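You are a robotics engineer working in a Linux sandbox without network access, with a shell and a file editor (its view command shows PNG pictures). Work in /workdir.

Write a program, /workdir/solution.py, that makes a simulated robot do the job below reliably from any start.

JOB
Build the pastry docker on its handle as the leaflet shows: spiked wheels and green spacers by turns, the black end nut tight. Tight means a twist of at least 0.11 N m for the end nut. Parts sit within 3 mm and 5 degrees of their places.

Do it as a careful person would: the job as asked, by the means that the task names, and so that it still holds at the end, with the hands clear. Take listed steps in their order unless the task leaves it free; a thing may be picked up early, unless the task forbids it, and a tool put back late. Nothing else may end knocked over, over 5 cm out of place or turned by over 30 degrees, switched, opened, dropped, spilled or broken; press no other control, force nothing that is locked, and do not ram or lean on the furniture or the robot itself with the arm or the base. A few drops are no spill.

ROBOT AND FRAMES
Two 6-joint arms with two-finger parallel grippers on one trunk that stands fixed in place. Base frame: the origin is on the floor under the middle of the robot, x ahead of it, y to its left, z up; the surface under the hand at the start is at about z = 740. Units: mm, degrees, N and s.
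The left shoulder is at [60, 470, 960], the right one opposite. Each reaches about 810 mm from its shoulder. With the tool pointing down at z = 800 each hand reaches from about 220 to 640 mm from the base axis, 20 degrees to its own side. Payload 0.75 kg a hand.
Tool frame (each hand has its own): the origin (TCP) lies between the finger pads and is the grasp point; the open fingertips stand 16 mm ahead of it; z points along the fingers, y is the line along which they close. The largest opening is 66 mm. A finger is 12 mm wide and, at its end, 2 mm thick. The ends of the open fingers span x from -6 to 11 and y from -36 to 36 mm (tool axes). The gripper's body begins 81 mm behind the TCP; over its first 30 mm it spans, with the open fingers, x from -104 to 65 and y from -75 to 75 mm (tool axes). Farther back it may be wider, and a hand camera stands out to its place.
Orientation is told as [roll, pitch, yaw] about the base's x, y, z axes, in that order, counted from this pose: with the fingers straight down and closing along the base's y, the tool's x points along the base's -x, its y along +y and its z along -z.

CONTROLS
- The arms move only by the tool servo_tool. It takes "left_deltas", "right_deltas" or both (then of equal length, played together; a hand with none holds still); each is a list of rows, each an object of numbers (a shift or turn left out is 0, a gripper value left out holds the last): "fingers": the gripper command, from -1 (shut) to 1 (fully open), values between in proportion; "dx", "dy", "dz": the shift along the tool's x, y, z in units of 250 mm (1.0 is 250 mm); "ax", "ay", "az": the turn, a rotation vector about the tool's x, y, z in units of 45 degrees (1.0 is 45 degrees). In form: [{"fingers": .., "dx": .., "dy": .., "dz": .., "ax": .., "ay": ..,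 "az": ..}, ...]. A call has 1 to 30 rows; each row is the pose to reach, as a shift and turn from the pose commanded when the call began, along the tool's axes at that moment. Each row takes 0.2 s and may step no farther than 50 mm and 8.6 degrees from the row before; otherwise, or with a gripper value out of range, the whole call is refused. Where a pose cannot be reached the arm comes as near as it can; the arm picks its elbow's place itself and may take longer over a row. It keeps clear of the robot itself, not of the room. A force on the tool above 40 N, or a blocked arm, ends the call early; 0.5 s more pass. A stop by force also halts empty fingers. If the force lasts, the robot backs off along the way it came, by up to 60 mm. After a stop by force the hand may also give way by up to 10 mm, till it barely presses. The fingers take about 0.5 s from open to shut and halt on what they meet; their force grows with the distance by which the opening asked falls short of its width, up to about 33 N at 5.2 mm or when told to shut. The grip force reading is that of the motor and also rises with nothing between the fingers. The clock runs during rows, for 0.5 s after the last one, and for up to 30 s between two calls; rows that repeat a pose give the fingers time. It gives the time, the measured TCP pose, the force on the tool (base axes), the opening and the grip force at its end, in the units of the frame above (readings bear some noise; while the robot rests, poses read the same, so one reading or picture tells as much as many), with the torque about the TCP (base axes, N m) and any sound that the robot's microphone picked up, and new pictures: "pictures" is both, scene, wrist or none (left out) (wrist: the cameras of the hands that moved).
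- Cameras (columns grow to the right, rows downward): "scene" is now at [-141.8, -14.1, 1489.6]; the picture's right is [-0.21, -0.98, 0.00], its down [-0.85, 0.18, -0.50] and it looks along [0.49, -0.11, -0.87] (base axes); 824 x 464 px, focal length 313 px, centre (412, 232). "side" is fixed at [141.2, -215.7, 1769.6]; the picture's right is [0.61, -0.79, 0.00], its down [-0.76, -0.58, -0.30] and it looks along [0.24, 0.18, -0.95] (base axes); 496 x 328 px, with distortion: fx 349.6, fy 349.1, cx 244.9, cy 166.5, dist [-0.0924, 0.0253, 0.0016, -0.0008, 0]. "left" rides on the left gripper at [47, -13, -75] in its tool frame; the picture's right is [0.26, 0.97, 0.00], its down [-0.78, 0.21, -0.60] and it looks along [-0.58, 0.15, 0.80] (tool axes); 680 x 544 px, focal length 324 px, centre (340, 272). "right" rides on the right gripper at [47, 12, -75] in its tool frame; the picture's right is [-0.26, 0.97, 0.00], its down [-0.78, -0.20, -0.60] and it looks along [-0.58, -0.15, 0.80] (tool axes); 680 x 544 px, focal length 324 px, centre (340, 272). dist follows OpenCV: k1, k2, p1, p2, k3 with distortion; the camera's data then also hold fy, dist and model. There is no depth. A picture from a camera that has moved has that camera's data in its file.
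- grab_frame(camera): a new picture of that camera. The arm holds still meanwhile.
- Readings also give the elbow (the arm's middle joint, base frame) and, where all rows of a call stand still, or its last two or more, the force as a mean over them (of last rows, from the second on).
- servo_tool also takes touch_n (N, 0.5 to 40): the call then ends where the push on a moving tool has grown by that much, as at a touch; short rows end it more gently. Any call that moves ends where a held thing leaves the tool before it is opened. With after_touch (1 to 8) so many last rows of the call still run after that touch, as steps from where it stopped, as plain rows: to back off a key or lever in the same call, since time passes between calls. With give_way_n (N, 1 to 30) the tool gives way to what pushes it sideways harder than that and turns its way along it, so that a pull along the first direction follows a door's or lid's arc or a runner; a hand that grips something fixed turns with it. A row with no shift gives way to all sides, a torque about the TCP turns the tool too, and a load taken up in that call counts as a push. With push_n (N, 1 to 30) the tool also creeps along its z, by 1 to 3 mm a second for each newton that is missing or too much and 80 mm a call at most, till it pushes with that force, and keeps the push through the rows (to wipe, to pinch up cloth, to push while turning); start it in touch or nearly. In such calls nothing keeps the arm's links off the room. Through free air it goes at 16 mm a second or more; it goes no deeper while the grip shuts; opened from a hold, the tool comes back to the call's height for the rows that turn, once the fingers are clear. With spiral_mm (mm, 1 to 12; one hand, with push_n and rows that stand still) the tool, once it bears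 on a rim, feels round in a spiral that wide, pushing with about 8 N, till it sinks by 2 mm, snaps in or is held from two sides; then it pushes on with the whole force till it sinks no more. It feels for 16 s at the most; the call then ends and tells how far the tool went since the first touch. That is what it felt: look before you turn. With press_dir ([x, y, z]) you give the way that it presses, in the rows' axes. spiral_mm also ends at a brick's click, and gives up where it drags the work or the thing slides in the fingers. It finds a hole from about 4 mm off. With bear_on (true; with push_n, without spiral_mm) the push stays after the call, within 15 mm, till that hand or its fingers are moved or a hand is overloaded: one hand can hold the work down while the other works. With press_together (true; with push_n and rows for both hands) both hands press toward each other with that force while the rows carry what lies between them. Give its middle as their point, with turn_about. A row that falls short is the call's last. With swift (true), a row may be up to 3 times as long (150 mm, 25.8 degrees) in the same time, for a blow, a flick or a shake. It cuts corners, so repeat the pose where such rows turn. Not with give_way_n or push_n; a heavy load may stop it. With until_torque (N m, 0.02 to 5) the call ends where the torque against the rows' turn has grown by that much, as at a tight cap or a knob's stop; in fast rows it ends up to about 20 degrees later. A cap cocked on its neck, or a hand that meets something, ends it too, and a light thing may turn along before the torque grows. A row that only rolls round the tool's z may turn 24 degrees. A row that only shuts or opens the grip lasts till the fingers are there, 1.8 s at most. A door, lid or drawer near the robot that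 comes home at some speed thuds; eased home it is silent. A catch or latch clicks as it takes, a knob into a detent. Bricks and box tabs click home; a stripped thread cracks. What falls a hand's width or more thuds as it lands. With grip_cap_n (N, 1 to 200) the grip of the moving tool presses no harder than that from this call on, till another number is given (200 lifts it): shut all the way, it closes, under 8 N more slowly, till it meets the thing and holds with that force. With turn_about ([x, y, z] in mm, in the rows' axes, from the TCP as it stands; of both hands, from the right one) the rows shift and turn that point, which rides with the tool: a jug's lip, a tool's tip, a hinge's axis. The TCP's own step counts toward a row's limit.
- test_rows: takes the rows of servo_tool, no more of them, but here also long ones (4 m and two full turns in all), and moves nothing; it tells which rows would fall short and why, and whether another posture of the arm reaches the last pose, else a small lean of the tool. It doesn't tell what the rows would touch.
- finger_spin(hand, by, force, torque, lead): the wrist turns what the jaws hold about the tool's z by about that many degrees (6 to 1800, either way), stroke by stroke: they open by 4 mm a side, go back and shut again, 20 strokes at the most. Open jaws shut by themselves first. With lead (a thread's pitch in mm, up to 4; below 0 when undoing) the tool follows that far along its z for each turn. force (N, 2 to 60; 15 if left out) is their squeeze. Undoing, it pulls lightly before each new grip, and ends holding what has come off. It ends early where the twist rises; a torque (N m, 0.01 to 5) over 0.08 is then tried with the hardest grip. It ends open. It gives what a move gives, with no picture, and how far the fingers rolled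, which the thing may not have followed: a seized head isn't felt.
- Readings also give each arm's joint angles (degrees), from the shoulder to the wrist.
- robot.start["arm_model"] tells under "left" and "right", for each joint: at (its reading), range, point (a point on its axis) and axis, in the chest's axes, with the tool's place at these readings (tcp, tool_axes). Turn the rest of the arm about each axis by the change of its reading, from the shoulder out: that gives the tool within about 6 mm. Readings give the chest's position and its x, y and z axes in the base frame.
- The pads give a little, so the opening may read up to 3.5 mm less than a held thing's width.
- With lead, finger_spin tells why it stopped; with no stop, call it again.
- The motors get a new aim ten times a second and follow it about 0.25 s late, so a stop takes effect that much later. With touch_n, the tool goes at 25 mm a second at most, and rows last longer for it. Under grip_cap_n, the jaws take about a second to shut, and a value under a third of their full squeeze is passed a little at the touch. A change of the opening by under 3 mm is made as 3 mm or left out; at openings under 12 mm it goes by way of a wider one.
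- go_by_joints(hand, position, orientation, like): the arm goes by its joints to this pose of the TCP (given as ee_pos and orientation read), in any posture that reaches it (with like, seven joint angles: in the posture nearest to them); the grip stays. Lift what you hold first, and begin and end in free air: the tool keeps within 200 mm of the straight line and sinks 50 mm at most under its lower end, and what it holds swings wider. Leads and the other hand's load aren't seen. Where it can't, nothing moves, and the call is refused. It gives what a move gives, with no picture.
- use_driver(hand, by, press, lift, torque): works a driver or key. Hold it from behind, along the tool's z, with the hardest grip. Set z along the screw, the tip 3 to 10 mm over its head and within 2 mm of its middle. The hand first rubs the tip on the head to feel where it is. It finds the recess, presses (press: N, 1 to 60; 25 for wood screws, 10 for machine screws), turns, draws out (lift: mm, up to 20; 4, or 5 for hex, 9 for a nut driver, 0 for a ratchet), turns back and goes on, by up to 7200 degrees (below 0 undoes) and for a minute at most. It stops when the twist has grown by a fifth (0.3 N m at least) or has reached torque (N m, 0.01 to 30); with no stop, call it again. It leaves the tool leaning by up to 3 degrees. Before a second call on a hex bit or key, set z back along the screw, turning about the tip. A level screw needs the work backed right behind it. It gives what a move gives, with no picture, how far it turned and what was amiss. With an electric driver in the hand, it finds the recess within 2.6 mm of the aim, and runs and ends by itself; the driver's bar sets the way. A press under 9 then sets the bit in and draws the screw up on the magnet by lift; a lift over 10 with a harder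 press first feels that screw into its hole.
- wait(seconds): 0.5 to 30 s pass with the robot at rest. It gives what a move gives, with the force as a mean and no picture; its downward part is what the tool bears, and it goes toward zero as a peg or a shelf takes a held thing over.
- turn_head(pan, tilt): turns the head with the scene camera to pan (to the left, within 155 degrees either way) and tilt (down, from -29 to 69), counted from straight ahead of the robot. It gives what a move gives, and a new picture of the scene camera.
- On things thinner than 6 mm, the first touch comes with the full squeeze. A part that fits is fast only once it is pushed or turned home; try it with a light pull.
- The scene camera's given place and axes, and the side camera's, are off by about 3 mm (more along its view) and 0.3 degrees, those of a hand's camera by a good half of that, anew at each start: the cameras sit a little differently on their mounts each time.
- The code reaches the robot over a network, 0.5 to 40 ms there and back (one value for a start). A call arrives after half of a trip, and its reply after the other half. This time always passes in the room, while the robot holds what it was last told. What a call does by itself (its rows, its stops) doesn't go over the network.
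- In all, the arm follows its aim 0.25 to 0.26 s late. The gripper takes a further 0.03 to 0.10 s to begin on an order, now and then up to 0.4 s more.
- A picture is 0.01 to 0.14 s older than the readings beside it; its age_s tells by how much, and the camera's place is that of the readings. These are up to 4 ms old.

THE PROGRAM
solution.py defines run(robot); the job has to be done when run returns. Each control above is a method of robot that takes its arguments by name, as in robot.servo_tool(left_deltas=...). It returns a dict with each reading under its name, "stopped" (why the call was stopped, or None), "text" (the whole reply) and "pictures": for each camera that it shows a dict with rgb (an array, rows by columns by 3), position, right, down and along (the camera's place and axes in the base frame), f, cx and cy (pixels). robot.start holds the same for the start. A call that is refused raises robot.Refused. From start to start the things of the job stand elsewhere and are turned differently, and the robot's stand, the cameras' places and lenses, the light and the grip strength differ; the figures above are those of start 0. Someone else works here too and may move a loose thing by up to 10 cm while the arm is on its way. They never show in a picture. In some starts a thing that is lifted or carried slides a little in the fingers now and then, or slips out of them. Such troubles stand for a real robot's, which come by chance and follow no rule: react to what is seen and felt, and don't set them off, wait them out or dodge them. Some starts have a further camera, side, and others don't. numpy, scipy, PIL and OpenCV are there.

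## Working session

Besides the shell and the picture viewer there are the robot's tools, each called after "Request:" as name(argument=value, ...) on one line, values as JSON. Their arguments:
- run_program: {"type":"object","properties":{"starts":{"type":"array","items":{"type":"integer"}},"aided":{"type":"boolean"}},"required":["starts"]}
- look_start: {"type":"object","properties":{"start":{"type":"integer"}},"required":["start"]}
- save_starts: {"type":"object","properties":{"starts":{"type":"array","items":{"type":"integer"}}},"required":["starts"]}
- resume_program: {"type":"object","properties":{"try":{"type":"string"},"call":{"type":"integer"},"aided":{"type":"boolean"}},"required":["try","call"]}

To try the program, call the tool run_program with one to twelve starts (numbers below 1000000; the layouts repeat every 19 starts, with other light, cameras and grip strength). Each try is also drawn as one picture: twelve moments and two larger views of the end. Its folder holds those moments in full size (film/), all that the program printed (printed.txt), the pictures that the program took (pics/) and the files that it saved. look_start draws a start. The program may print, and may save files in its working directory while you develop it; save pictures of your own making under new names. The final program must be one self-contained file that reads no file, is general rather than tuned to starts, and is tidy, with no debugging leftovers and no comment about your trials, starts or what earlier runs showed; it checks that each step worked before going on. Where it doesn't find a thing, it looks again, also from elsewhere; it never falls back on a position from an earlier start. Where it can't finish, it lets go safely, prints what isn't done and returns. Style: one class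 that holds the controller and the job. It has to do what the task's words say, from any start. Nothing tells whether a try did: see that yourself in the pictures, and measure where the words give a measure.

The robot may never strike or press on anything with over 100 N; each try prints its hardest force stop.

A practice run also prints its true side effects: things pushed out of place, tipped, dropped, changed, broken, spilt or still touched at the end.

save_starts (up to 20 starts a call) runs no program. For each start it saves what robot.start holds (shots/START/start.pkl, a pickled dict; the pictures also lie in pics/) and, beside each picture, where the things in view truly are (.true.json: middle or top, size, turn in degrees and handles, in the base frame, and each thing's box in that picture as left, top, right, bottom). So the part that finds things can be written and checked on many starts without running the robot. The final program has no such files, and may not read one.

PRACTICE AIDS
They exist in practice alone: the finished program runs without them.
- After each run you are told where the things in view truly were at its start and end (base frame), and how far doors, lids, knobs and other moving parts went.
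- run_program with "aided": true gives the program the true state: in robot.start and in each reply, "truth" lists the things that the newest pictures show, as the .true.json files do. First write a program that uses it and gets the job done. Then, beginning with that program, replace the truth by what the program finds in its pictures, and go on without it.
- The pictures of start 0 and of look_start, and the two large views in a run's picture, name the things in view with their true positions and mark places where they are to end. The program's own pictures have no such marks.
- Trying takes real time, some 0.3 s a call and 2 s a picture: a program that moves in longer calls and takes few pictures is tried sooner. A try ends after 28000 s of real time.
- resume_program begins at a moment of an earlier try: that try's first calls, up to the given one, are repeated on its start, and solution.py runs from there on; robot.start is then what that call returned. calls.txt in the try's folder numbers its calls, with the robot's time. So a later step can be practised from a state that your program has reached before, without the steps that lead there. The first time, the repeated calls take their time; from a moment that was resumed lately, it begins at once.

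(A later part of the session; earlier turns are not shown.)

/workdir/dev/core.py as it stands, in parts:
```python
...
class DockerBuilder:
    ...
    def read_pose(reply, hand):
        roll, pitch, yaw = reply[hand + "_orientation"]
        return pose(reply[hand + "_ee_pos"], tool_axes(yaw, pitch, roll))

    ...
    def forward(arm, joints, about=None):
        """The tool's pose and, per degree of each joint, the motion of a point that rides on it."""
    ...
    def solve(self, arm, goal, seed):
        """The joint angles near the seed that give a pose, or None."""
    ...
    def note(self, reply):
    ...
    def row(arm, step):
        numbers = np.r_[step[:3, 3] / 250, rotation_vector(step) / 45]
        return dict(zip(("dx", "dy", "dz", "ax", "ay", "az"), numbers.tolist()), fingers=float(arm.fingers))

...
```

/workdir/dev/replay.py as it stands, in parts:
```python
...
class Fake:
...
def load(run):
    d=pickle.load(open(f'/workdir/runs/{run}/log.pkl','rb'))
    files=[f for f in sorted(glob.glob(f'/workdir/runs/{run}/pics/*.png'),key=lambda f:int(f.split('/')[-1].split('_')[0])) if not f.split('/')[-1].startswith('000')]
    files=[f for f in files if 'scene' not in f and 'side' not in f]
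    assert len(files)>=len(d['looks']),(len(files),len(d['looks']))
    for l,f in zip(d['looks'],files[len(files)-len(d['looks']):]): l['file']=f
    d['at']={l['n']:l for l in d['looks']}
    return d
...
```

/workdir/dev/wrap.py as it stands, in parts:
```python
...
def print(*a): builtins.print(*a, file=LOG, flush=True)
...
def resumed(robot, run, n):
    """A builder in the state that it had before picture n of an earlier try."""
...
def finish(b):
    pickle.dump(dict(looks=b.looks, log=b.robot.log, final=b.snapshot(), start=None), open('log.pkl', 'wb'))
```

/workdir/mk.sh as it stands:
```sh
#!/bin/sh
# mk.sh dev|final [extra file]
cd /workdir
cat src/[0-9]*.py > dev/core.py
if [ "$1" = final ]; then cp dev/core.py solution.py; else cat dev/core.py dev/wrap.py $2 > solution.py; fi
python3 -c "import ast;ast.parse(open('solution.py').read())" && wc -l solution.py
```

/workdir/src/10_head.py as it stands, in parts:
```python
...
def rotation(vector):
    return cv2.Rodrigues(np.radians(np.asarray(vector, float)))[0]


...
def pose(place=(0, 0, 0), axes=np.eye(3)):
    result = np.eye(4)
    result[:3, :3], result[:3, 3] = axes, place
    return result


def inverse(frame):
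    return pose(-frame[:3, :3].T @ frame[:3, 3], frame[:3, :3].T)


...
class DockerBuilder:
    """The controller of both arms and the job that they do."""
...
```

```bash
cd /workdir && sed -n 112,158p src/30_vision.py; ls runs; cat runs/008_start1/log.txt | cut -c1-330
```

```text
        pull = jacobian.T @ (weight * miss)
        share = information[:6, 6] / (information[6, 6] + prior[6, 6])
        support = np.mean((np.abs(miss) < 0.7 + 0.2 * view.focal / depth) & (contrast > 0.05))
        return Record(pose=frame, count=len(points), support=support,
                      information=information[:6, :6] - np.outer(share, information[6, :6]),
                      pull=pull[:6] - share * (pull[6] - prior[6, 6] * swell))

    def calibrate_camera(self, arm, picture):
        """Finds where the camera truly sits on the hand from the outline of the open fingertips."""
        view = self.make_view(arm, picture)
        view.camera = arm.given_mount
        blades = finger_bodies(arm.opening)[:2]
        tips = self.cover(view, [box((-16, 20), (-60, 60), (-15, 22))])
        found = self.fit(view, blades, np.eye(4), "dark", ~tips, (2, 2, 2, 0.1, 0.1, 0.1), (14, 9, 5, 3, 2, 2))
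        if found and found.support > 0.6:
            arm.mount = inverse(found.pose) @ arm.given_mount
            return True
        return False

    # ------------------------------------------------------------ finding things

    def hand_cover(self, arm, view, with_part=True):
        bodies = [carry(view.tool, body) for body in finger_bodies(arm.opening)]
        if arm.held and with_part:
            bodies.append(carry(view.tool @ arm.held.grip, drum(arm.held.kind)))
        return self.cover(view, bodies, 4)

    def stack_top(self):
        return COLLAR + sum(KINDS[name].height for name in self.stack)

    def handle_bodies(self):
        """The handle and what is on its axle, in the cradle's frame."""
        bodies, height = list(HANDLE), COLLAR
        for name in self.stack:
            bodies.append(drum(name) + (0, 0, height))
            height += KINDS[name].height
        return bodies

    def cradle_cover(self, view, bodies, margin):
        return self.cover(view, [carry(self.cradle(), body) for body in bodies if self.cradle_found], margin)

    def table_image(self, view, hidden):
        """The picture as seen from straight above, 1 mm a pixel, with a mask of what is seen well."""
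        x, y = np.meshgrid(np.arange(140.0, 760), np.arange(-580.0, 400), indexing="ij")
        points = np.stack([x, y, np.full_like(x, TABLE + 6)], axis=-1)
        pixels, depth = self.project(view, points)
        pixels = (pixels - 0.5).astype(np.float32)
002_start3
003_start0
004_start0
004_start1
004_start2
005_start0
006_start0
007_start0
007_start1
008_start1
[319 t=390]   held True [ 0.1  0.1 17.3] change [-0.9 -0.2  1.5  0.5 -0.1 -0.5] opening 23.4
[320 t=391]   move right 2 to [ 360.9 -115.4  893.3] miss [ 1.7  1.3  0.5  0.3 -0.   0.1] F [1.6 2.2 3.5]   [362.0, -111.0, 885.0]
[321 t=392]   move right 1 to [ 360.9 -115.4  893.3] miss [ 1.1  0.7 -0.   0.1 -0.1  0. ] F [ 4.9  5.1 -1.6]   [361.0, -112.0, 884.0]
[322 t=392]   move right 1 to [ 360.9 -115.4  893.3] miss [-0.6 -0.4 -1.7 -0.3  0.2  0. ] F [ 7.5  8.4 -0.7]   [359.0, -113.0, 883.0]
[323 t=394]   move right 3 to [ 360.9 -115.3  886.3] miss [-1.3  2.   3.2  0.3 -0.5  0.1] F [ 2.9  5.4 15.4]   [359.0, -110.0, 881.0]
[324 t=397] roll -206.78296603055838 j6 -164.7 tool [ 360.1 -113.7  889. ] F [ 0.3  1.5 12.9] T [0.0, 0.02, -0.05] open 23.4 30.1 None [([358.0, -111.0, 880.0], 145.0, 0), ([442.0, -118.0, 815.0], -94.0, 3)]
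[325 t=400] roll 165 j6 -1.2 tool [ 360.3 -114.9  888.9] F [-3.8 -2.3 12.4] T [0.14, -0.04, 0.03] open 23.4 29.8 None [([359.0, -111.0, 880.0], -19.0, 1), ([443.0, -118.0, 814.0], -96.0, 2)]
[326 t=403] roll 165 j6 163.8 tool [ 360.  -114.9  889.3] F [ 0.4  1.2 13.6] T [-0.09, 0.06, 0.11] open 23.4 29.5 None [([358.0, -112.0, 881.0], 176.0, 1), ([444.0, -118.0, 812.0], -95.0, 0)]
[327 t=404]   fingers right 36 -> 36.4 0.1 F [0.3 1.7 1.8] 
[328 t=407] roll -329.7953947831444 j6 -164.5 tool [ 359.2 -117.3  881.1] F [1.8 0.9 2.4] T [-0.16, 0.2, -0.01] open 36.4 0.0 None [([359.0, -113.0, 880.0], 176.0, 5), ([445.0, -118.0, 812.0], -95.0, 0)]
[329 t=409]   fingers right 0 -> 23.6 11.8 F [0.5 0.7 2.7] 
[330 t=412] roll 165 j6 -0.3 tool [ 356.9 -115.4  881. ] F [-1.   0.   2.6] T [-0.02, 0.03, 0.02] open 23.0 10.1 None [([357.0, -112.0, 883.0], 15.0, 17), ([445.0, -119.0, 812.0], -94.0, 1)]
[331 t=414] roll 165 j6 164.7 tool [ 356.6 -117.2  879.6] F [-4.3 -4.2 -0.7] T [0.2, -0.13, 0.01] open 22.8 10.5 None [([354.0, -116.0, 881.0], -150.0, 15), ([445.0, -119.0, 812.0], -94.0, 1)]
[332 t=415]   fingers right 36 -> 35.8 0.1 F [1.4 2.4 1.7] 
[333 t=419] roll -330.10551603406145 j6 -164.5 tool [ 358.6 -118.2  879.7] F [1.  1.5 2.1] T [-0.19, 0.13, 0.0] open 35.8 0.2 None [([357.0, -115.0, 877.0], -118.0, 38), ([445.0, -118.0, 812.0], -95.0, 0)]
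[334 t=420]   fingers right 0 -> 24.0 10.3 F [-2.3 -2.7 -0.1] 
[335 t=424] roll 165 j6 -0.8 tool [ 357.8 -118.1  879.7] F [-2.3 -1.7  0.5] T [-0.13, 0.04, 0.04] open 20.4 11.8 None [([354.0, -118.0, 892.0], 26.0, 12), ([445.0, -119.0, 812.0], -95.0, 1)]
[336 t=426] roll 165 j6 164.4 tool [ 357.7 -118.1  879.7] F [-2.7 -2.5  0.6] T [-0.04, -0.02, 0.01] open 20.4 11.5 None [([359.0, -112.0, 892.0], -140.0, 11), ([445.0, -119.0, 812.0], -95.0, 1)]
[337 t=427]   fingers right 36 -> 36.2 0.0 F [-1.5 -0.6  1.9] 
[338 t=431] roll -329.8756737451232 j6 -164.6 tool [ 358.2 -118.3  879.7] F [-0.2 -1.4  1.7] T [-0.14, 0.16, 0.0] open 36.2 0.0 None [([360.0, -111.0, 880.0], -134.0, 0), ([444.0, -118.0, 812.0], -95.0, 0)]
[339 t=432]   fingers right 0 -> 23.8 10.3 F [ 0.2 -0.1  2.4] 
[340 t=437] roll 165 j6 -0.6 tool [ 361.6 -116.2  879.9] F [ 1.4  0.5 -0.5] T [0.29, -0.16, 0.0] open 23.8 9.0 None [([360.0, -115.0, 879.0], 68.0, 2), ([444.0, -119.0, 812.0], -94.0, 2)]
[341 t=440] roll 165 j6 164.5 tool [ 359.7 -117.2  879.5] F [ 2.1  1.6 -0.1] T [0.12, 0.07, -0.01] open 23.6 12.4 None [([359.0, -113.0, 879.0], -97.0, 1), ([443.0, -118.0, 812.0], -94.0, 1)]
[342 t=441]   fingers right 36 -> 35.6 0.0 F [2.  0.8 0.7] 
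[343 t=444] roll -329.8921122313184 j6 -164.1 tool [ 357.4 -116.5  878.7] F [1.3 0.2 1.4] T [0.09, -0.01, -0.01] open 35.6 0.1 None [([359.0, -113.0, 879.0], -97.0, 1), ([442.0, -118.0, 812.0], -94.0, 1)]
[344 t=450]   fingers right 0 -> 29.6 10.4 F [-3.8 -2.7  1.6] 
[345 t=454] roll 165 j6 -0.4 tool [ 357.4 -118.5  878.8] F [ 0.3 -0.7  5.2] T [-0.06, -0.11, 0.08] open 27.0 11.1 None [([359.0, -107.0, 878.0], 148.0, 2), ([442.0, -117.0, 812.0], -96.0, 2)]
  [346] servo_tool {'until_torque': 0.1} stopped: stopped in row 9 (right hand): the torque grew by the amount asked; the commanded pose is now the measured one | right joints allow a turn about the tool's z of: [60.0, -280.0] / stopped in row 9 (right hand): the torque grew by the amount asked; the commanded pose is now the mea
[346 t=457] roll 165 j6 112.5 tool [ 349.1 -103.1  879.3] F [-0.1  3.3 -0.3] T [-0.21, 0.1, 0.14] open 12.4 3.2 stopped in row 9 (right hand): the torque grew by the amount asked; the commanded pose is now the measured one [([361.0, -115.0, 878.0], 99.0, 2), ([445.0, -119.0, 812.0], -94.0, 2)]
```

```bash
cd /workdir && tail -60 runs/007_start1/log.txt | cut -c1-330; cat dev/replay.py dev/statics.py; ls runs/007_start1 runs/007_start1/pics | tail -30
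```

```text
[276 t=338]   move left 8 to [351.7  14.9 794.9] miss [-0.6  1.1  3.   0.5  0.1 -0.1] F [ 6.3 -8.4 -3.8]   [361.0, -112.0, 848.0]
[277 t=338] look left at [351.1  16.1 798. ] moved [0. 0. 0. 0. 0. 0.] cradle False [ 2.5 -5.1 -0.3]  map n 0.4s
[277 t=338]   held True [ 7.2  0.3 18.7] change [-0.1  0.   0.1 -0.2 -0.1 -0.1] opening 51.2
[278 t=341]   move left 7 to [351.6  15.  760. ] miss [-1.1  2.3 -1.1  0.4 -0.2  0. ] F [-3.3  4.7  3.9]   [361.0, -112.0, 848.0]
[279 t=342]   move left 1 to [351.6  15.  760. ] miss [ 0.1 -1.6  0.5 -0.3 -0.2  0.2] F [-3.9  7.3  3.6]   [361.0, -112.0, 848.0]
[280 t=343]   fingers left 66.0 -> 66.0 0.1 F [ 0.4 -1.4 -0.2] 
[281 t=344]   move left 4 to [351.6  15.  820. ] miss [ 0.4  0.   0.2 -0.3  0.3 -0.2] F [-0.8 -1.4 -4.4]   
[282 t=344] look left at [348.7  19.4 820.2] moved [-3.3  4.4  0.   0.1 -0.3 -1.6] cradle True [ 1.1 -3.9 -0.1]  w[ 2 -3] map nw 0.5s
[282 t=344] relay -> None
[282 t=344] PICK wheel [347.9  18. ] right yaw -12 pitch 0 cost 1
[283 t=346]   move left 4 to [348.7  19.4 915. ] miss [-1.2  1.2  2.   0.2  0.2  0. ] F [-1.5  0.  -4.4]   
[284 t=350]   move left 14 to [270. 340. 980.] miss [-1.3  2.2  3.  -1.3 -0.5 -0.1] F [ 5.4 -3.7  1.3]   
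[285 t=354]   move right 17 to [352.1  17.1 817. ] miss [-2.   1.  -6.7 -1.   0.   0. ] F [ -7.4 -11.5   1. ]   
[286 t=354] look right at [351.3  18.8 812. ] moved [ 1.2  0.7  1.7 -0.   0.4 -0.1] cradle True [ 0.8 -4.1 -0.1]  w[ 2 -3] map nw 0.5s
[287 t=356]   move right 2 to [352.1  17.2 781. ] miss [ 3.5  0.5 -1.5 -0.4  0.2  0.1] F [2.4 4.2 2.2]   
[288 t=356] look right at [355.5  17.9 779.7] moved [-0.1  0.2  0.2  0.   0.1 -0. ] cradle True [ 0.8 -4.1 -0.1]  w[ 2 -2] map nw 0.4s
[289 t=357]   move right 1 to [352.1  17.6 781. ] miss [  1.3  -5.1 -10.7  -1.2   0.1  -0.4] F [ 9.6 16.  -4. ]   
[290 t=358]   move right 2 to [352.1  17.6 781. ] miss [-0.7 -1.  -0.5 -0.1  0.  -0. ] F [-1.  -0.9 -4.3]   
[291 t=359]   move right 4 to [352.1  17.6 757. ] miss [ 1.4  2.9  4.9  0.9 -0.5  0.3] F [-4.8 -9.3  2.7]   
[292 t=360]   move right 1 to [352.1  17.6 757. ] miss [ 1.2  0.9  0.4  0.3 -0.5  0.2] F [ -7.5 -13.4   4.1]   
[293 t=361]   fingers right 0 -> 51.2 30.0 F [ -5.9 -10.5   5.5] 
[294 t=363]   move right 4 to [352.1  17.6 792. ] miss [-1.6 -0.6 -1.3 -0.4  0.1  0. ] F [ 1.3  1.5 -4.8]   [361.0, -112.0, 848.0]
[295 t=363]   held True [ 5.2 -0.1 17. ] change [ 0.1 -0.1 -0.1 -0.3  0.2  0.2] opening 51.2
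[295 t=363] picked
[295 t=363] THREAD
[296 t=366]   move right 12 to [ 366.4 -114.6  914. ] miss [-1.7 -1.3 -8.7 -0.1  0.6 -0.1] F [4.  5.4 0.7]   [357.0, -116.0, 892.0]
[297 t=367]   move right 1 to [ 366.3 -114.1  901. ] miss [ 0.3 -1.5  4.5  0.4 -0.3  0. ] F [-8.3 -8.  -0.7]   [361.0, -114.0, 895.0]
[298 t=367]   held True [ 5.2 -0.2 16.9] change [-0.1 -0.1 -0.   0.4 -0.3  0.1] opening 51.2
[299 t=369]   move right 3 to [ 366.2 -114.   893.9] miss [ 1.1 -0.6 -0.7  0.1 -0.   0.1] F [-0.9 -1.8  1.4]   [361.0, -112.0, 882.0]
[300 t=370]   move right 4 to [ 366.3 -114.   881.9] miss [ 1.2 -0.3  0.1  0.1  0.1  0.1] F [2.1 1.8 3. ]   [362.0, -112.0, 871.0]
[301 t=371]   move right 2 to [ 366.4 -113.9  872.9] miss [-0.2 -0.2  0.9  0.1 -0.2 -0.5] F [3.7 1.4 3.9]   [361.0, -112.0, 863.0]
[302 t=372]   fingers right 66.0 -> 66.0 0.0 F [-3.3 -3.3  1.4] 
[303 t=373]   move right 2 to [ 365.1 -114.4  898. ] miss [ 0.1  1.1  3.6  0.1 -0.5  0. ] F [-1.  -0.7 -5.4]   
[304 t=373]   tip [-1.6 -1.   0. ] 0.60836595 [([445.0, -118.0, 812.0], 1)]
[304 t=373] thread -> None
[304 t=373] PICK nut [ 427.1 -226.5] right yaw 0 pitch 0 cost 0
[305 t=376]   move right 10 to [ 428.1 -226.5  817. ] miss [-0.9  0.6 -0.3  1.1 -0.  -0.1] F [2.9 1.4 2.8]   
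[306 t=376] look right at [ 431.4 -225.1  818.1] moved [ 4.3  0.8  1.4 -0.   1.   0.1] cradle True [ 0.6 -2.3 -0.1]  n[ 3 -3] map n 0.5s
[307 t=378]   fingers right 42.0 -> 42.0 0.1 F [-3.8 -1.8  2.1] 
[308 t=379]   move right 2 to [ 436.9 -225.9  787. ] miss [ 2.1 -0.5  0.8  0.2 -0.1  0. ] F [-3.1 -2.9  2.4]   
[309 t=379] look right at [ 438.8 -226.3  787.2] moved [-0.1  0.1 -0.6  0.  -0.   0. ] cradle False [ 0.6 -2.3 -0.1]  n[ 3 -3] map n 0.5s
[310 t=381]   move right 6 to [ 436.9 -225.9  757. ] miss [-0.1  1.   2.1  0.1 -0.3 -0.4] F [1.2 2.  2.8]   
[311 t=382]   move right 1 to [ 436.9 -225.9  757. ] miss [-0.3 -1.5 -1.   0.1  0.2 -0.2] F [-7.4 -4.3  3.2]   
[312 t=382]   move right 1 to [ 436.9 -225.9  757. ] miss [ 0.4 -1.8 -0.8 -0.   0.4 -0.2] F [-7.3 -5.7  1.3]   
[313 t=383]   move right 1 to [ 436.9 -225.9  757. ] miss [-0.1  0.6 -0.9 -0.1  0.1 -0. ] F [ 7.4  5.3 -4.4]   
[314 t=384]   fingers right 0 -> 23.4 30.4 F [2.9 1.3 0.4] 
[315 t=386]   move right 4 to [ 436.9 -225.9  792. ] miss [ 2.2 -0.1  0.2  0.3  0.2 -0.1] F [-2.7 -1.1 -4.5]   [361.0, -112.0, 858.0]
[316 t=386]   held True [ 1.   0.3 15.8] change [ 0.4  0.3 -0.3 -1.8 -1.7  0. ] opening 23.4
[316 t=386] picked
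[316 t=386] SCREW_ON
[317 t=389]   move right 11 to [ 361.8 -114.1  912.8] miss [-0.5 -2.3 -0.2 -0.2 -0.3 -0. ] F [-0.9 -1.6  2.5]   [358.0, -115.0, 902.0]
[318 t=390]   move right 2 to [ 361.8 -115.4  899.8] miss [ 1.1 -1.9 -1.8 -0.3 -0.1 -0.3] F [-7.6 -6.8  0.1]   [362.0, -114.0, 889.0]
[319 t=390]   held True [ 1.1  0.5 15.3] change [ 0.   0.2 -0.5 -0.6 -2.2 -3.1] opening 23.4
[320 t=391]   move right 2 to [ 361.8 -115.6  892.3] miss [ 0.8  1.   0.2 -0.1  0.   0.1] F [0.9 1.  3.5]   [362.0, -111.0, 884.0]
[321 t=392]   move right 5 to [ 361.9 -115.5  884.3] miss [ 0.4  2.7  3.9  0.6 -0.2  0.3] F [ 4.3  4.7 15. ]   [361.0, -110.0, 880.0]
  [323] finger_spin {'hand': 'right', 'by': 1800, 'force': 15, 'torque': 0.2, 'lead': 1.0} stopped: None | fingers rolled: 201.0 / strokes: 5
  [325] finger_spin {'hand': 'right', 'by': 1800, 'force': 15, 'torque': 0.2, 'lead': 1.0} stopped: the grip shut on nothing | fingers rolled: 60.0 / strokes: 1 / stopped: the grip shut on nothing
[327 t=503]   fingers right 66.0 -> 66.0 0.1 F [1.7 2.  1.7] 
[328 t=505]   move right 4 to [ 364.5 -109.4  908.4] miss [-1.2 -1.4 -5.8 -0.7  0.5 -0.3] F [-0.7 -1.2 -5.3]   
[329 t=505] screw_on -> None
import sys,glob,pickle,copy,time; sys.path.insert(0,'/workdir/dev'); sys.path.insert(0,'/workdir')
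from core import *
from PIL import Image
np.set_printoptions(suppress=True,linewidth=220,precision=2)
NAME={'spiked wheel':'wheel','green spacer':'spacer','end nut':'nut'}
class Fake:
    def __init__(s,start,picture=None,hand=None): s.start=start; s.picture=picture; s.hand=hand
    def grab_frame(s,camera): return {'pictures':{camera:s.picture}}
def load(run):
    d=pickle.load(open(f'/workdir/runs/{run}/log.pkl','rb'))
    files=[f for f in sorted(glob.glob(f'/workdir/runs/{run}/pics/*.png'),key=lambda f:int(f.split('/')[-1].split('_')[0])) if not f.split('/')[-1].startswith('000')]
    files=[f for f in files if 'scene' not in f and 'side' not in f]
    assert len(files)>=len(d['looks']),(len(files),len(d['looks']))
    for l,f in zip(d['looks'],files[len(files)-len(d['looks']):]): l['file']=f
    d['at']={l['n']:l for l in d['looks']}
    return d
def restore(d,l,cls=None):
    if isinstance(l,int): l=d['at'][l]
    b=(cls or DockerBuilder).__new__(cls or DockerBuilder); b.__dict__.update(copy.deepcopy(l['state']))
    b.robot=Fake(d['start'],dict(l['picture'],rgb=np.array(Image.open(l['file']).convert('RGB'))))
    return b,b.arms[l['hand']]
def draw(view,sets,crop=None,scale=3):
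    img=cv2.resize(view.rgb.astype(np.uint8),None,fx=scale,fy=scale,interpolation=cv2.INTER_CUBIC)
    for px,col in sets:
        for p in np.atleast_2d(px): cv2.circle(img,tuple(int(v) for v in np.round(p*scale-0.5)),1,col,-1)
    if crop: img=img[crop[1]*scale:crop[3]*scale,crop[0]*scale:crop[2]*scale]
    return img
def save(imgs,name='/tmp/o.png',cols=None):
    cols=cols or len(imgs); h=max(i.shape[0] for i in imgs); w=max(i.shape[1] for i in imgs)
    out=np.zeros((h*((len(imgs)+cols-1)//cols),w*cols,3),np.uint8)
    for k,i in enumerate(imgs): out[k//cols*h:k//cols*h+i.shape[0],k%cols*w:k%cols*w+i.shape[1]]=i
    Image.fromarray(out).save(name)
from replay import *
def track(run,hand='right'):
    d=pickle.load(open(f'/workdir/runs/{run}/log.pkl','rb')); b=DockerBuilder(Fake(d['start'])); arm=b.arms[hand]
    cmd=b.read_pose(d['start'],hand); qc=arm.motors.copy(); out=[]
    for n,name,kw,r in d['log']:
        if name=='grab_frame': continue
        if name!='servo_tool': break
        q0=arm.motors.copy(); qc0=qc.copy(); b.note(r); rows=kw.get(hand+'_deltas'); prev=qc0; way=np.zeros(6)
        if rows:
            for w in rows:
                c=cmd@pose([250*w.get(k,0) for k in('dx','dy','dz')],rotation([45*w.get(k,0) for k in('ax','ay','az')]))
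                qc=b.solve(arm,c,qc); way=np.where(np.abs(qc-prev)>0.03,np.sign(qc-prev),way); prev=qc
            cmd=c
        if r['stopped']: cmd=b.read_pose(r,hand); qc=arm.motors.copy()
        J=b.forward(arm,arm.motors)[1]; F=np.array(r[hand+'_wrist_force']); T=np.array(r[hand+'_wrist_torque'])
        tau=np.degrees(J[:3].T@F)/1000+J[3:].T@T
        out.append(Record(n=n,lag=qc-arm.motors,tau=tau,dq=arm.motors-q0,dc=qc-qc0,q=arm.motors.copy(),F=F,way=way,rows=len(rows or []),p=b.read_pose(r,hand)[:3,3],c=cmd[:3,3].copy()))
    return out
if __name__=='__main__':
  for run in ('007_start0','007_start1'):
    o=track(run); L=np.array([x.lag for x in o]); T=np.array([x.tau for x in o])
    for j in range(6):
        A=np.c_[L[:,j],np.ones(len(L))]; k=np.linalg.lstsq(A,T[:,j],rcond=None)[0]; print(run,j,'Nm/deg',k,'res',np.std(T[:,j]-A@k).round(3),'tau sd',T[:,j].std().round(3),'lag range',L[:,j].min().round(2),L[:,j].max().round(2))
  for x in o[-32:]: print(x.n,x.rows,'dq',x.dq,'lag',x.lag,'tau',x.tau)
315_left.json
315_left.png
320_left.json
320_left.png
325_right.json
325_right.png
327_right.json
327_right.png
334_right.json
334_right.png
337_right.json
337_right.png
344_right.json
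344_right.png
346_right.json
346_right.png
349_right.json
349_right.png
356_right.json
356_right.png
359_right.json
359_right.png
362_right.json
362_right.png
365_right.json
365_right.png
368_right.json
368_right.png
371_right.json
371_right.png
```

```bash
cd /workdir && ./mk.sh dev && cat > dev/t22.py <<'E'
from replay import *
def track(logs,start,hand='right'):
    b=DockerBuilder(Fake(start)); arm=b.arms[hand]
    cmd=b.read_pose(start,hand); qc=arm.motors.copy(); out=[]
    for n,name,kw,r in logs:
        if name in('start',): continue
        if name=='grab_frame': continue
        if name!='servo_tool': break
        q0=arm.motors.copy(); qc0=qc.copy(); b.note(r); rows=kw.get(hand+'_deltas'); prev=qc0; way=np.zeros(6)
        if rows:
            for w in rows:
                c=cmd@pose([250*w.get(k,0) for k in('dx','dy','dz')],rotation([45*w.get(k,0) for k in('ax','ay','az')]))
                qc=b.solve(arm,c,qc); way=np.where(np.abs(qc-prev)>0.03,np.sign(qc-prev),way); prev=qc
            cmd=c
        if r['stopped']: cmd=b.read_pose(r,hand); qc=arm.motors.copy()
        J=b.forward(arm,arm.motors)[1]; F=np.array(r[hand+'_wrist_force']); T=np.array(r[hand+'_wrist_torque'])
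        tau=np.degrees(J[:3].T@F)/1000+J[3:].T@T
        out.append(Record(n=n,t=r['clock'],lag=qc-arm.motors,tau=tau,dq=arm.motors-q0,dc=qc-qc0,q=arm.motors.copy(),F=F,way=way,rows=len(rows or []),p=b.read_pose(r,hand)[:3,3],c=cmd[:3,3].copy()))
    return out
if __name__=='__main__':
    d=pickle.load(open('runs/007_start1/log.pkl','rb')); e=pickle.load(open('runs/008_start1/log.pkl','rb'))
    o=track([l for l in d['log'] if l[0]<=318]+e['log'],d['start'])
    for x in o[-50:]: print(x.n,x.rows,f'{x.t:.1f}','dc',x.dc,'dq',x.dq,'lag',x.lag,'tau',x.tau, 'p-c',x.p-x.c)
E
python3 dev/t22.py | sed 's/  */ /g'
```

```text
1103 solution.py
290 2 357.8 dc [ 0.21 -1.06 -0.83 0.61 0.59 -0.63] dq [ 0.22 -1.24 0.43 0.51 -0.19 -0.33] lag [ 0.2 -2.49 0.66 0.23 -0.54 -0.27] tau [ 0.19 2.44 1.39 -0.02 0.04 0.03] p-c [ -0.63 -6.33 -21.51]
291 4 359.2 dc [ 0. 4.77 -0.49 0. -2.97 0. ] dq [ 0. 1.91 -0.06 0.06 -2.98 -0.31] lag [ 0.21 0.37 0.23 0.17 -0.53 0.04] tau [-0.32 0.74 2.67 -0.14 2.29 0.01] p-c [ 2.58 -0.69 4.76]
292 1 359.9 dc [ 0. 0.63 -0.29 -0.37 0.86 0.3 ] dq [ 0.04 0.45 -0.01 -0.39 0.07 0.26] lag [ 0.17 0.55 -0.05 0.19 0.26 0.09] tau [-0.15 0.59 3.43 -0.12 2.87 -0.05] p-c [3.33 1.04 5.25]
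293 1 361.4 dc [0. 0. 0. 0. 0. 0.] dq [ 0. 0.2 -0.33 -0.02 0.54 0.01] lag [ 0.17 0.35 0.28 0.21 -0.29 0.07] tau [-0.12 -0.72 2.15 -0.13 2.36 -0.02] p-c [2.93 0.34 4.85]
294 5 362.9 dc [-0. -5.82 -0.24 0.38 3.79 -0.01] dq [ 0.09 -3.2 -0.36 0.24 4.05 0.16] lag [ 0.07 -2.27 0.41 0.35 -0.55 -0.1 ] tau [-0.19 2.16 0.58 -0.17 -0.61 -0.03] p-c [ -1.62 -6.19 -20.57]
296 13 366.5 dc [-10.46 -27.94 31.53 0.25 -1.24 -33.43] dq [-10.1 -29.79 31.73 0.49 -1.79 -33.24] lag [-0.29 -0.42 0.2 0.1 0. -0.29] tau [ 0.23 -0.72 -2.24 0.07 -1.35 -0.04] p-c [-1.12 1.82 -2.4 ]
297 2 367.4 dc [-0.2 1.19 -1.5 0. 0.16 -0.22] dq [-0.23 0.18 -0.86 0.04 -0.02 -0.23] lag [-0.27 0.59 -0.44 0.06 0.19 -0.29] tau [ 0.54 0.68 3.37 0.04 2.04 -0. ] p-c [-2.22 0.45 2.65]
299 3 368.7 dc [ 0.27 1.26 1.16 -0. -1.61 0.26] dq [-0.02 1.27 0.37 0.08 -1.28 -0.12] lag [ 0.03 0.58 0.34 -0.02 -0.14 0.09] tau [-0.25 -0.67 0.07 -0.08 0.25 0.02] p-c [1.46 1.46 6.47]
300 4 370.1 dc [ 0.18 0.87 0.97 -0.08 -1.73 0.28] dq [ 0. 0.97 0.67 0.02 -1.5 0.01] lag [ 0.2 0.48 0.65 -0.12 -0.37 0.36] tau [-0.2 -1.42 -1.5 -0.06 -0.36 -0. ] p-c [2.92 1.43 7.11]
301 2 371.0 dc [ 0.17 0.63 0.83 -0.1 -1.46 0.27] dq [ 0.21 0.34 1.12 -0.19 -1.72 0.8 ] lag [ 0.17 0.77 0.36 -0.03 -0.11 -0.17] tau [-0.91 -1.89 -1.97 -0.25 -0.48 0.01] p-c [2.82 1.31 7.98]
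302 1 371.9 dc [0. 0. 0. 0. 0. 0.] dq [-0. 0.26 -0.03 0.05 0.28 -0.22] lag [ 0.17 0.51 0.38 -0.08 -0.39 0.04] tau [ 0.14 -0.5 0.87 0.1 0.68 0.04] p-c [1.92 0.51 5.98]
303 3 373.1 dc [-0.02 -4.49 -2.53 -0.01 4.1 -0.41] dq [ 0.25 -2.38 -2.12 -0.28 3.86 0.04] lag [-0.09 -1.61 -0.02 0.18 -0.15 -0.4 ] tau [0.11 2.4 1.69 0.09 0.05 0.03] p-c [ -1.51 -1.42 -13.39]
305 11 376.0 dc [-16.39 5.11 13.7 0.81 -16.17 -6.38] dq [-16.39 2.67 13.84 1.51 -16.74 -7.09] lag [-0.09 0.84 -0.16 -0.52 0.42 0.31] tau [-0.17 -1.45 -1.65 -0.07 -0.41 -0.03] p-c [1.04 3.16 5.88]
307 1 377.5 dc [0. 0. 0. 0. 0. 0.] dq [-0. 0.18 0.03 0.02 0.15 -0.01] lag [-0.09 0.66 -0.19 -0.54 0.27 0.32] tau [ 0.25 -0.55 0.84 0.1 0.61 0.02] p-c [0.04 2.56 4.38]
308 3 378.6 dc [ 0.22 3.83 -0.5 -1.87 -4.76 1.32] dq [-0.04 3.86 -0.36 -1.68 -4.33 0.89] lag [ 0.17 0.64 -0.33 -0.72 -0.16 0.74] tau [-0.35 -0.13 1.3 -0.05 1.04 0.04] p-c [-0.97 0.03 3.67]
310 6 380.9 dc [ 0.22 3.64 0.93 -0.23 -3.83 0.44] dq [ 0.37 3.29 0.57 -0.27 -3.94 1.03] lag [ 0.02 0.98 0.03 -0.69 -0.05 0.16] tau [ 0.46 -1.45 -1.26 0.18 -0.21 -0. ] p-c [2.16 3.2 7.76]
311 1 381.6 dc [-0.56 0.35 -0.84 0.52 0.56 -0.68] dq [-0.33 0.4 0.01 0.26 -0.01 -0.71] lag [-0.21 0.94 -0.83 -0.42 0.52 0.19] tau [ 0.23 0.04 2.53 -0.03 1.43 -0.03] p-c [-2.04 1.79 4.18]
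312 1 382.4 dc [ 0.3 0. -0.17 -0.36 0.11 0.36] dq [-0.1 0.13 -0.33 0.04 0.42 -0.12] lag [ 0.19 0.8 -0.67 -0.83 0.21 0.66] tau [-0.29 1.06 3.26 -0.25 1.61 -0.06] p-c [-1.24 -0.17 3.75]
313 1 383.1 dc [ 0.31 -2.24 0.93 -0.24 -0.61 0.23] dq [ 0.38 0.01 0.01 -0.25 -0.27 0.35] lag [ 0.12 -1.45 0.26 -0.82 -0.14 0.53] tau [ 0.1 0.4 -2.47 0.12 -1.52 0.05] p-c [ -3.59 -1.04 -10.32]
314 1 384.1 dc [0. 0. 0. 0. 0. 0.] dq [ 0.14 -0. 0. -0.32 0.03 0.47] lag [-0.02 -1.45 0.25 -0.49 -0.17 0.06] tau [-0.19 -1.04 -1.6 -0.11 -0.86 -0.05] p-c [ -3.89 -0.84 -10.32]
315 5 385.6 dc [-0.73 -4.47 -1.08 0.93 5.08 -0.99] dq [-0.53 -4.23 -0.7 0.74 4.85 -1.07] lag [-0.23 -1.69 -0.12 -0.3 0.06 0.14] tau [ 0.28 2.23 1.92 0.01 0.34 -0.04] p-c [ -5.87 -0.68 -13.78]
317 12 388.7 dc [ 17.33 -6.01 -11.12 -0.68 19.59 7.44] dq [ 17.1 -8.66 -11.06 -0.8 19.69 7.5 ] lag [ 0. 0.96 -0.19 -0.18 -0.04 0.08] tau [-0.16 -0.81 0.08 -0.01 0.6 0.02] p-c [-0.58 0.18 6.87]
318 3 389.8 dc [-0.86 2.03 -1.52 1.08 -0.2 -1.41] dq [-0.69 2.13 -0.87 0.74 -0.21 -0.96] lag [-0.17 0.87 -0.84 0.17 -0.03 -0.37] tau [ 0.71 0.84 3.33 0.15 2.3 -0.03] p-c [-3.05 -2.22 2.91]
320 2 390.9 dc [ 0.41 0.22 1.46 0.33 -1.11 -0.27] dq [ 0.09 0.46 0.08 0.5 -0.92 -0.52] lag [ 0.16 0.63 0.54 -0. -0.23 -0.12] tau [ 0.09 -1.62 -1.63 0.05 -0.36 -0. ] p-c [2.86 1.34 7.73]
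321 1 391.7 dc [ 0.13 -2.12 0.45 -0.51 -0. 0.51] dq [ 0.07 -0.03 0.17 -0.16 -0.01 0.23] lag [ 0.22 -1.47 0.82 -0.35 -0.22 0.17] tau [-0.28 0.07 -1.95 0. -1.63 0.03] p-c [ 1.87 1.21 -7.8 ]
322 1 392.4 dc [-0. -0.17 0.28 -0. 0. 0. ] dq [ 0.09 0.02 0.31 -0.02 0.09 0.09] lag [ 0.13 -1.66 0.8 -0.32 -0.31 0.08] tau [-0.18 -0.39 -3.26 0.07 -2.21 -0.01] p-c [ 0.93 1.12 -9.5 ]
323 3 393.6 dc [-0.01 2.72 0.56 -0.01 -1.21 0. ] dq [ 0.36 -0.13 0.65 -0.25 -1.4 0.39] lag [-0.24 1.19 0.7 -0.08 -0.12 -0.31] tau [ 0.59 -7.35 -5.97 0.31 -1.01 -0.02] p-c [ 1.61 5.24 13.07]
324 14 397.0 dc [ 0.01 -0.04 0.07 -0.04 -0.1 -206.76] dq [ -0.08 -0.02 0.13 -0.02 -0.21 -206.51] lag [-0.15 1.16 0.65 -0.11 -0.02 -0.56] tau [ 0.29 -6.1 -4.04 0.28 -0.31 0.05] p-c [ 2.11 4.84 12.57]
325 11 400.2 dc [ 0. 0.05 -0.08 0.01 0.12 165. ] dq [ -0.14 -0.05 0.1 0.07 0.11 163.52] lag [-0.01 1.26 0.47 -0.17 -0. 0.92] tau [ 0.71 -5.62 -2.3 0.39 0.67 -0.03] p-c [ 2.31 3.64 12.47]
326 11 402.9 dc [ -0.01 -0.04 0.07 0.01 -0.12 164.98] dq [ 0.02 -0.09 0.06 0. -0.03 165.01] lag [-0.04 1.3 0.48 -0.16 -0.09 0.89] tau [ 0.32 -6.31 -4.09 0.15 -0.17 -0.11] p-c [ 2.01 3.64 12.87]
327 1 403.9 dc [0. 0. 0. 0. 0. 0.] dq [ 0.02 0.69 0.06 -0.16 0.1 0.99] lag [-0.06 0.61 0.42 -0. -0.19 -0.1 ] tau [ 0.41 -0.88 -0.9 0.25 -0.23 -0.01] p-c [1.21 2.24 6.97]
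328 15 407.4 dc [ 0.01 -0. 0.01 -0.03 -0. -329.78] dq [ -0.12 0.14 0.24 0.11 -0.21 -329.25] lag [ 0.07 0.47 0.18 -0.14 0.01 -0.63] tau [-0.39 -1. -1. -0.07 -0.12 0.02] p-c [1.21 1.24 4.67]
329 1 408.8 dc [0. 0. 0. 0. 0. 0.] dq [ 0.07 0.02 0.01 -0.13 -0.07 -0.48] lag [-0. 0.45 0.17 -0. 0.09 -0.14] tau [ 0.04 -1.22 -0.92 0.09 -0.07 -0.01] p-c [1.21 1.44 4.47]
330 11 411.5 dc [ 0. 0.05 -0.08 0.01 0.12 165. ] dq [ 0.33 0.04 -0.09 0.07 0.19 164.59] lag [-0.33 0.46 0.18 -0.06 0.02 0.26] tau [ 0.38 -1.12 -0.48 0.16 0.17 -0.02] p-c [-1.09 3.14 4.57]
331 11 414.3 dc [ -0.01 -0.04 0.07 0.01 -0.12 164.98] dq [ -0.1 0. 0.31 -0.07 -0.06 165.02] lag [-0.25 0.41 -0.06 0.02 -0.03 0.22] tau [ 0.31 0.56 1.87 0.1 0.96 -0.02] p-c [-1.39 1.34 3.07]
332 1 415.2 dc [0. 0. 0. 0. 0. 0.] dq [ 0.01 0.05 -0.08 -0.03 0.11 0.43] lag [-0.26 0.37 0.03 0.05 -0.15 -0.2 ] tau [ 0.25 -0.8 -1.14 0.1 -0.34 -0.04] p-c [-1.39 1.34 3.07]
333 15 418.8 dc [ 0.01 -0. 0.01 -0.03 -0. -330.09] dq [ -0.22 -0.07 0.09 -0.12 -0.26 -329.56] lag [-0.03 0.43 -0.06 0.14 0.11 -0.73] tau [ 0.09 -0.88 -0.92 0.04 -0.13 0.01] p-c [0.61 0.34 3.17]
334 1 420.3 dc [0. 0. 0. 0. 0. 0.] dq [ 0.01 0.03 -0.03 -0. 0.02 -0.39] lag [-0.04 0.4 -0.03 0.14 0.09 -0.34] tau [0. 0.09 0.93 0.05 0.48 0.01] p-c [0.61 0.44 3.07]
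335 11 423.5 dc [ 0. 0.05 -0.08 0.01 0.12 165. ] dq [ 0.04 0.03 -0.06 0.11 0.25 164.09] lag [-0.07 0.42 -0.04 0.05 -0.03 0.57] tau [ 0.36 0.11 0.88 0.05 0.69 -0.03] p-c [-0.19 0.44 3.17]
336 11 426.2 dc [ -0.01 -0.04 0.07 0.01 -0.12 164.98] dq [ -0.01 -0.04 0.06 0.04 -0.08 165.16] lag [-0.07 0.41 -0.03 0.02 -0.07 0.39] tau [ 0.23 0.03 1.02 0.03 0.75 -0.01] p-c [-0.29 0.44 3.17]
337 1 427.2 dc [0. 0. 0. 0. 0. 0.] dq [-0.03 0.05 -0.08 0. 0.01 0.47] lag [-0.04 0.37 0.04 0.02 -0.08 -0.08] tau [ 0.37 -0.54 0.16 0.17 0.52 -0. ] p-c [0.11 0.54 3.17]
338 15 430.8 dc [ 0.01 -0. 0.01 -0.03 -0. -329.86] dq [ -0.04 -0.02 0.04 0.01 0. -329.52] lag [ 0.01 0.38 0.01 -0.02 -0.09 -0.42] tau [-0.34 -0.48 0.13 -0.1 0.45 0.01] p-c [0.21 0.24 3.17]
339 1 432.4 dc [0. 0. 0. 0. 0. 0.] dq [ 0.05 -0.02 0.03 -0.06 -0.19 -0.24] lag [-0.04 0.41 -0.02 0.04 0.11 -0.18] tau [-0.08 -0.85 -0.42 -0.08 0.25 -0.01] p-c [0.41 0.74 3.17]
340 11 437.1 dc [ 0. 0.05 -0.08 0.01 0.12 165. ] dq [ -0.13 0.21 -0.42 -0.1 -0.36 164.28] lag [0.09 0.24 0.32 0.15 0.58 0.54] tau [-0.35 -0.19 -0.6 -0.07 -0.58 -0.01] p-c [3.71 2.34 3.47]
341 11 439.9 dc [ -0.01 -0.04 0.07 0.01 -0.12 164.98] dq [ 0.02 0.01 0.06 0.2 0.47 165.15] lag [ 0.07 0.18 0.34 -0.03 -0. 0.38] tau [-0.28 -0.2 -0.84 0.03 -0.56 0.01] p-c [1.71 1.34 3.07]
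342 1 440.8 dc [0. 0. 0. 0. 0. 0.] dq [ 0.01 -0.03 0.04 -0.11 -0.06 0.35] lag [0.06 0.21 0.29 0.07 0.05 0.03] tau [-0.5 -0.54 -0.87 -0.13 -0.45 0.02] p-c [1.91 1.14 3.07]
343 15 444.3 dc [ 0.01 -0. 0.01 -0.03 -0. -329.87] dq [ 0.25 -0.05 0.25 0.14 -0.11 -328.99] lag [-0.18 0.25 0.05 -0.1 0.16 -0.86] tau [-0.42 -0.8 -0.78 -0.09 -0.28 0.01] p-c [-0.59 2.04 2.27]
344 1 449.9 dc [0. 0. 0. 0. 0. 0.] dq [ 0.1 0.05 -0.07 0.1 0.03 -0.74] lag [-0.28 0.21 0.12 -0.2 0.13 -0.12] tau [ 0.6 -0.67 0.72 0.22 0.62 -0.04] p-c [-1.29 2.94 2.27]
345 11 454.3 dc [ 0. 0.05 -0.08 0.01 0.12 165. ] dq [ -0.2 0.06 -0.1 -0.24 0.63 164.41] lag [-0.08 0.2 0.14 0.05 -0.38 0.47] tau [-0.23 -2.4 -1.34 -0.23 0.05 -0.08] p-c [-0.59 0.14 2.27]
346 11 457.0 dc [ 1.47 -0.19 -0.26 1.48 -1.34 112.43] dq [ 1.39 0.01 -0.12 1.53 -1.73 112.9 ] lag [0. 0. 0. 0. 0. 0.] tau [ 1.12 0.17 -0.49 0.29 -0.25 -0.13] p-c [0. 0. 0.]
```

```bash
cd /workdir && cat > dev/x2.py <<'E'

def commanded(run, upto, hand='right'):
    d = pickle.load(open(f'/workdir/runs/{run}/log.pkl', 'rb'))
    cmd = DockerBuilder.read_pose(d['start'], hand)
    for n, name, kw, r in d['log']:
        if n > upto: break
        rows = kw.get(hand + '_deltas')
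        if rows:
            w = rows[-1]
            cmd = cmd @ pose([250 * w.get(k, 0) for k in ('dx', 'dy', 'dz')], rotation([45 * w.get(k, 0) for k in ('ax', 'ay', 'az')]))
        if name == 'servo_tool' and r['stopped']: cmd = DockerBuilder.read_pose(r, hand)
    return cmd


def run(robot):
    np.set_printoptions(precision=2)
    b = resumed(robot, '007_start1', 319); arm = b.arms['right']
    arm.command = b.solve(arm, commanded('007_start1', 318), arm.motors)
    def go(path):
        origin = inverse(b.forward(arm, arm.command)[0])
        b.note(b.robot.servo_tool(right_deltas=[b.row(arm, origin @ b.forward(arm, q)[0]) for q in path]))
        arm.command = path[-1]
    def ramp(d, n, hold=0):
        go([arm.command + d * k / n for k in list(range(1, n + 1)) + [n] * hold])
    def wait(t):
        b.note(b.robot.wait(seconds=t))
    lag = lambda: arm.command - arm.motors
    E = np.eye(6)
    try:
        ramp(E[1] * -7, 3); print('up', lag())
        for k in range(4): wait(0.5); print('  w', lag())
        for j in range(5):
            for size, n in ((3, 3), (-3, 3), (3, 8), (-3, 8), (3, 3), (-3, 3)):
                if j == 1: size *= 1.4
                before = arm.motors
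                ramp(E[j] * size, n); text = f'j{j + 1} {size:+.1f} n{n} lag {lag()[j]:.2f}'
                for t in (0.5, 0.5, 1.0): wait(t); text += f' {lag()[j]:.2f}'
                print(text, 'dq', arm.motors - before)
            text = ''
            for k in range(14):
                ramp(E[j] * (0.3 if j == 1 else 0.12), 1); text += f' {lag()[j]:.2f}'
            print(f'j{j + 1} steps', text)
            ramp(E[j] * -14 * (0.3 if j == 1 else 0.12), 3)
    except Exception:
        print(traceback.format_exc())
    finish(b)
E
./mk.sh dev dev/x2.py
```

```text
1149 solution.py
```

Request:
resume_program(try="007_start1", call=318, aided=true)

```text
start 1: the program ran to its end; ended at 607 s after 200 calls; force stops 0; side effects: docker nut is still touched; picture: runs/009_start1/film.png
truly, at the start (base frame, mm): spiked wheel middle [250.0, -32.0, 745.0], turned -128.0 degrees; green spacer middle [291.0, -214.0, 745.0], turned 69.0 degrees; spiked wheel middle [336.0, 144.0, 745.0], turned -43.0 degrees; green spacer middle [339.0, -227.0, 745.0], turned -13.0 degrees; spiked wheel middle [428.0, 5.0, 745.0], turned -111.0 degrees; green spacer middle [510.0, -212.0, 745.0], turned 87.0 degrees; spiked wheel middle [451.0, 119.0, 745.0], turned -16.0 degrees; green spacer middle [238.0, -252.0, 745.0], turned 126.0 degrees; spiked wheel middle [531.0, 45.0, 745.0], turned -87.0 degrees; end nut middle [433.0, -223.0, 748.0], turned -71.0 degrees; docker handle middle [444.0, -118.0, 812.0], turned -95.0 degrees; large thumb nut middle [358.0, 331.0, 748.0], turned -95.0 degrees; docker leaflet middle [715.0, -142.0, 873.0], turned -98.0 degrees; screw spindle middle [480.0, 351.0, 774.0], turned -95.0 degrees; large thumb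 nut middle [363.0, 391.0, 748.0], turned -95.0 degrees
truly, at the end (base frame, mm): spiked wheel middle [361.0, -111.0, 779.0], turned -126.0 degrees; spiked wheel middle [361.0, -112.0, 838.0], turned -39.0 degrees; spiked wheel middle [361.0, -111.0, 799.0], turned -94.0 degrees; spiked wheel middle [361.0, -111.0, 819.0], turned -5.0 degrees; spiked wheel middle [361.0, -112.0, 858.0], turned -66.0 degrees; end nut middle [366.0, -111.0, 933.0], turned -62.0 degrees; docker handle middle [445.0, -118.0, 812.0], turned -95.0 degrees; large thumb nut middle [358.0, 331.0, 748.0], turned -95.0 degrees; large thumb nut middle [363.0, 391.0, 748.0], turned -95.0 degrees; screw spindle middle [480.0, 351.0, 774.0], turned -95.0 degrees; press bridge middle [319.0, 525.0, 749.0], turned -95.0 degrees; spindle block middle [480.0, 351.0, 757.0], turned -95.0 degrees; press stand middle [455.0, 533.0, 820.0], turned -95.0 degrees; docker leaflet middle [715.0, -142.0, 873.0], turned -98.0 degrees; brass sieve cup middle [368.0, 691.0, 751.0], turned -95.0 degrees
```

```bash
cd /workdir; cat runs/009_start1/log.txt | grep -v '\] wait' | cut -c1-200
```

```text
up [-0.02 -1.61 -0.07 -0.07 -0.24 -0.23]
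  w [-0.02 -1.58 -0.05 -0.08 -0.16 -0.21]
  w [-0.02 -1.58 -0.05 -0.08 -0.16 -0.21]
  w [-0.02 -1.58 -0.05 -0.08 -0.16 -0.21]
  w [-0.02 -1.58 -0.05 -0.08 -0.16 -0.21]
j1 +3.0 n3 lag 0.34 0.24 0.24 0.24 dq [ 2.75  0.02 -0.24 -0.13  0.08 -0.12]
j1 -3.0 n3 lag 0.01 0.01 0.01 0.01 dq [-2.77 -0.11  0.07  0.11 -0.01 -0.31]
j1 +3.0 n8 lag 0.16 0.15 0.15 0.15 dq [ 2.86 -0.29  0.3  -0.15 -0.59  0.36]
j1 -3.0 n8 lag -0.04 -0.01 -0.01 -0.01 dq [-2.84 -0.03  0.07  0.16  0.26 -0.27]
j1 +3.0 n3 lag 0.42 0.42 0.42 0.42 dq [ 2.57  0.04 -0.07  0.07  0.1  -0.05]
j1 -3.0 n3 lag 0.05 0.10 0.10 0.10 dq [-2.68  0.   -0.02  0.16  0.03 -0.12]
j1 steps  0.18 0.30 0.29 0.24 -0.01 0.11 0.07 0.16 0.25 0.20 0.18 -0.01 -0.03 0.03
j2 +4.2 n3 lag 0.69 0.64 0.64 0.64 dq [-0.17  2.57 -0.07 -0.06  0.11  0.02]
j2 -4.2 n3 lag -1.45 -1.24 -1.24 -1.24 dq [-0.11 -2.32  0.03  0.14 -0.1  -0.22]
j2 +4.2 n8 lag 0.83 0.83 0.83 0.83 dq [ 0.05  2.13 -0.05 -0.11  0.04  0.04]
j2 -4.2 n8 lag -1.19 -1.19 -1.19 -1.19 dq [-0.04 -2.19  0.07  0.18  0.22 -0.13]
j2 +4.2 n3 lag 1.19 1.17 1.17 1.17 dq [ 0.02  1.84  0.02 -0.01 -0.24  0.05]
j2 -4.2 n3 lag -1.27 -1.27 -1.27 -1.27 dq [-0.03 -1.75  0.1   0.01  0.02  0.03]
j2 steps  -0.97 -0.67 -0.38 -0.12 0.16 0.46 0.63 0.79 0.53 0.87 0.88 0.95 0.78 0.77
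j3 +3.0 n3 lag 0.39 0.39 0.39 0.39 dq [-0.01 -0.14  2.47  0.1   0.02 -0.09]
j3 -3.0 n3 lag -0.61 -0.51 -0.51 -0.51 dq [ 0.02 -0.04 -2.09 -0.08  0.13  0.42]
j3 +3.0 n8 lag 0.43 0.37 0.37 0.37 dq [ 0.08 -0.09  2.11 -0.01 -0.25  0.11]
j3 -3.0 n8 lag -0.46 -0.52 -0.52 -0.51 dq [-0.06 -0.08 -2.12  0.1   0.23 -0.12]
j3 +3.0 n3 lag 0.07 0.03 0.03 0.03 dq [ 0.02  0.02  2.46 -0.11 -0.23  0.09]
j3 -3.0 n3 lag -0.83 -0.81 -0.81 -0.81 dq [ 0.03  0.01 -2.16 -0.06  0.02  0.1 ]
j3 steps  -0.68 -0.59 -0.46 -0.31 -0.19 -0.09 0.03 -0.11 -0.14 -0.03 -0.56 -0.42 -0.30 -0.40
j4 +3.0 n3 lag 0.18 0.19 0.19 0.19 dq [ 0.01 -0.09 -0.25  2.79  0.16  0.03]
j4 -3.0 n3 lag -0.53 -0.39 -0.39 -0.39 dq [-0.18  0.05 -0.1  -2.43 -0.01 -0.51]
j4 +3.0 n8 lag 0.23 0.23 0.23 0.23 dq [ 0.1  -0.07 -0.02  2.39  0.1   0.24]
j4 -3.0 n8 lag -0.38 -0.30 -0.30 -0.30 dq [ 0.    0.08 -0.09 -2.47 -0.23 -0.02]
j4 +3.0 n3 lag 0.23 0.07 0.07 0.07 dq [ 0.02 -0.03  0.02  2.63 -0.04  0.08]
j4 -3.0 n3 lag -0.53 -0.16 -0.16 -0.16 dq [-0.02 -0.02  0.06 -2.77 -0.15 -0.05]
j4 steps  -0.02 0.10 0.24 0.00 0.12 0.24 0.36 0.48 -0.01 0.11 0.23 0.35 0.18 0.30
j5 +3.0 n3 lag 0.56 0.57 0.57 0.57 dq [-0.02 -0.01 -0.01 -0.4   2.91  0.01]
j5 -3.0 n3 lag 0.05 0.14 0.14 0.14 dq [-0.   -0.02  0.04 -0.13 -2.58 -0.05]
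j5 +3.0 n8 lag 0.90 0.59 0.59 0.59 dq [ 0.09  0.09 -0.17  0.05  2.56  0.15]
j5 -3.0 n8 lag 0.01 -0.00 -0.00 -0.00 dq [-0.08 -0.1   0.18  0.08 -2.41 -0.07]
j5 +3.0 n3 lag 0.75 0.75 0.75 0.75 dq [-0.07  0.06 -0.1   0.09  2.25 -0.04]
j5 -3.0 n3 lag -0.03 0.10 0.10 0.10 dq [ 0.04  0.03 -0.1  -0.14 -2.35  0.01]
j5 steps  0.22 0.34 0.46 0.58 0.70 0.54 0.66 0.80 0.90 0.51 0.63 0.76 0.88 0.61
```

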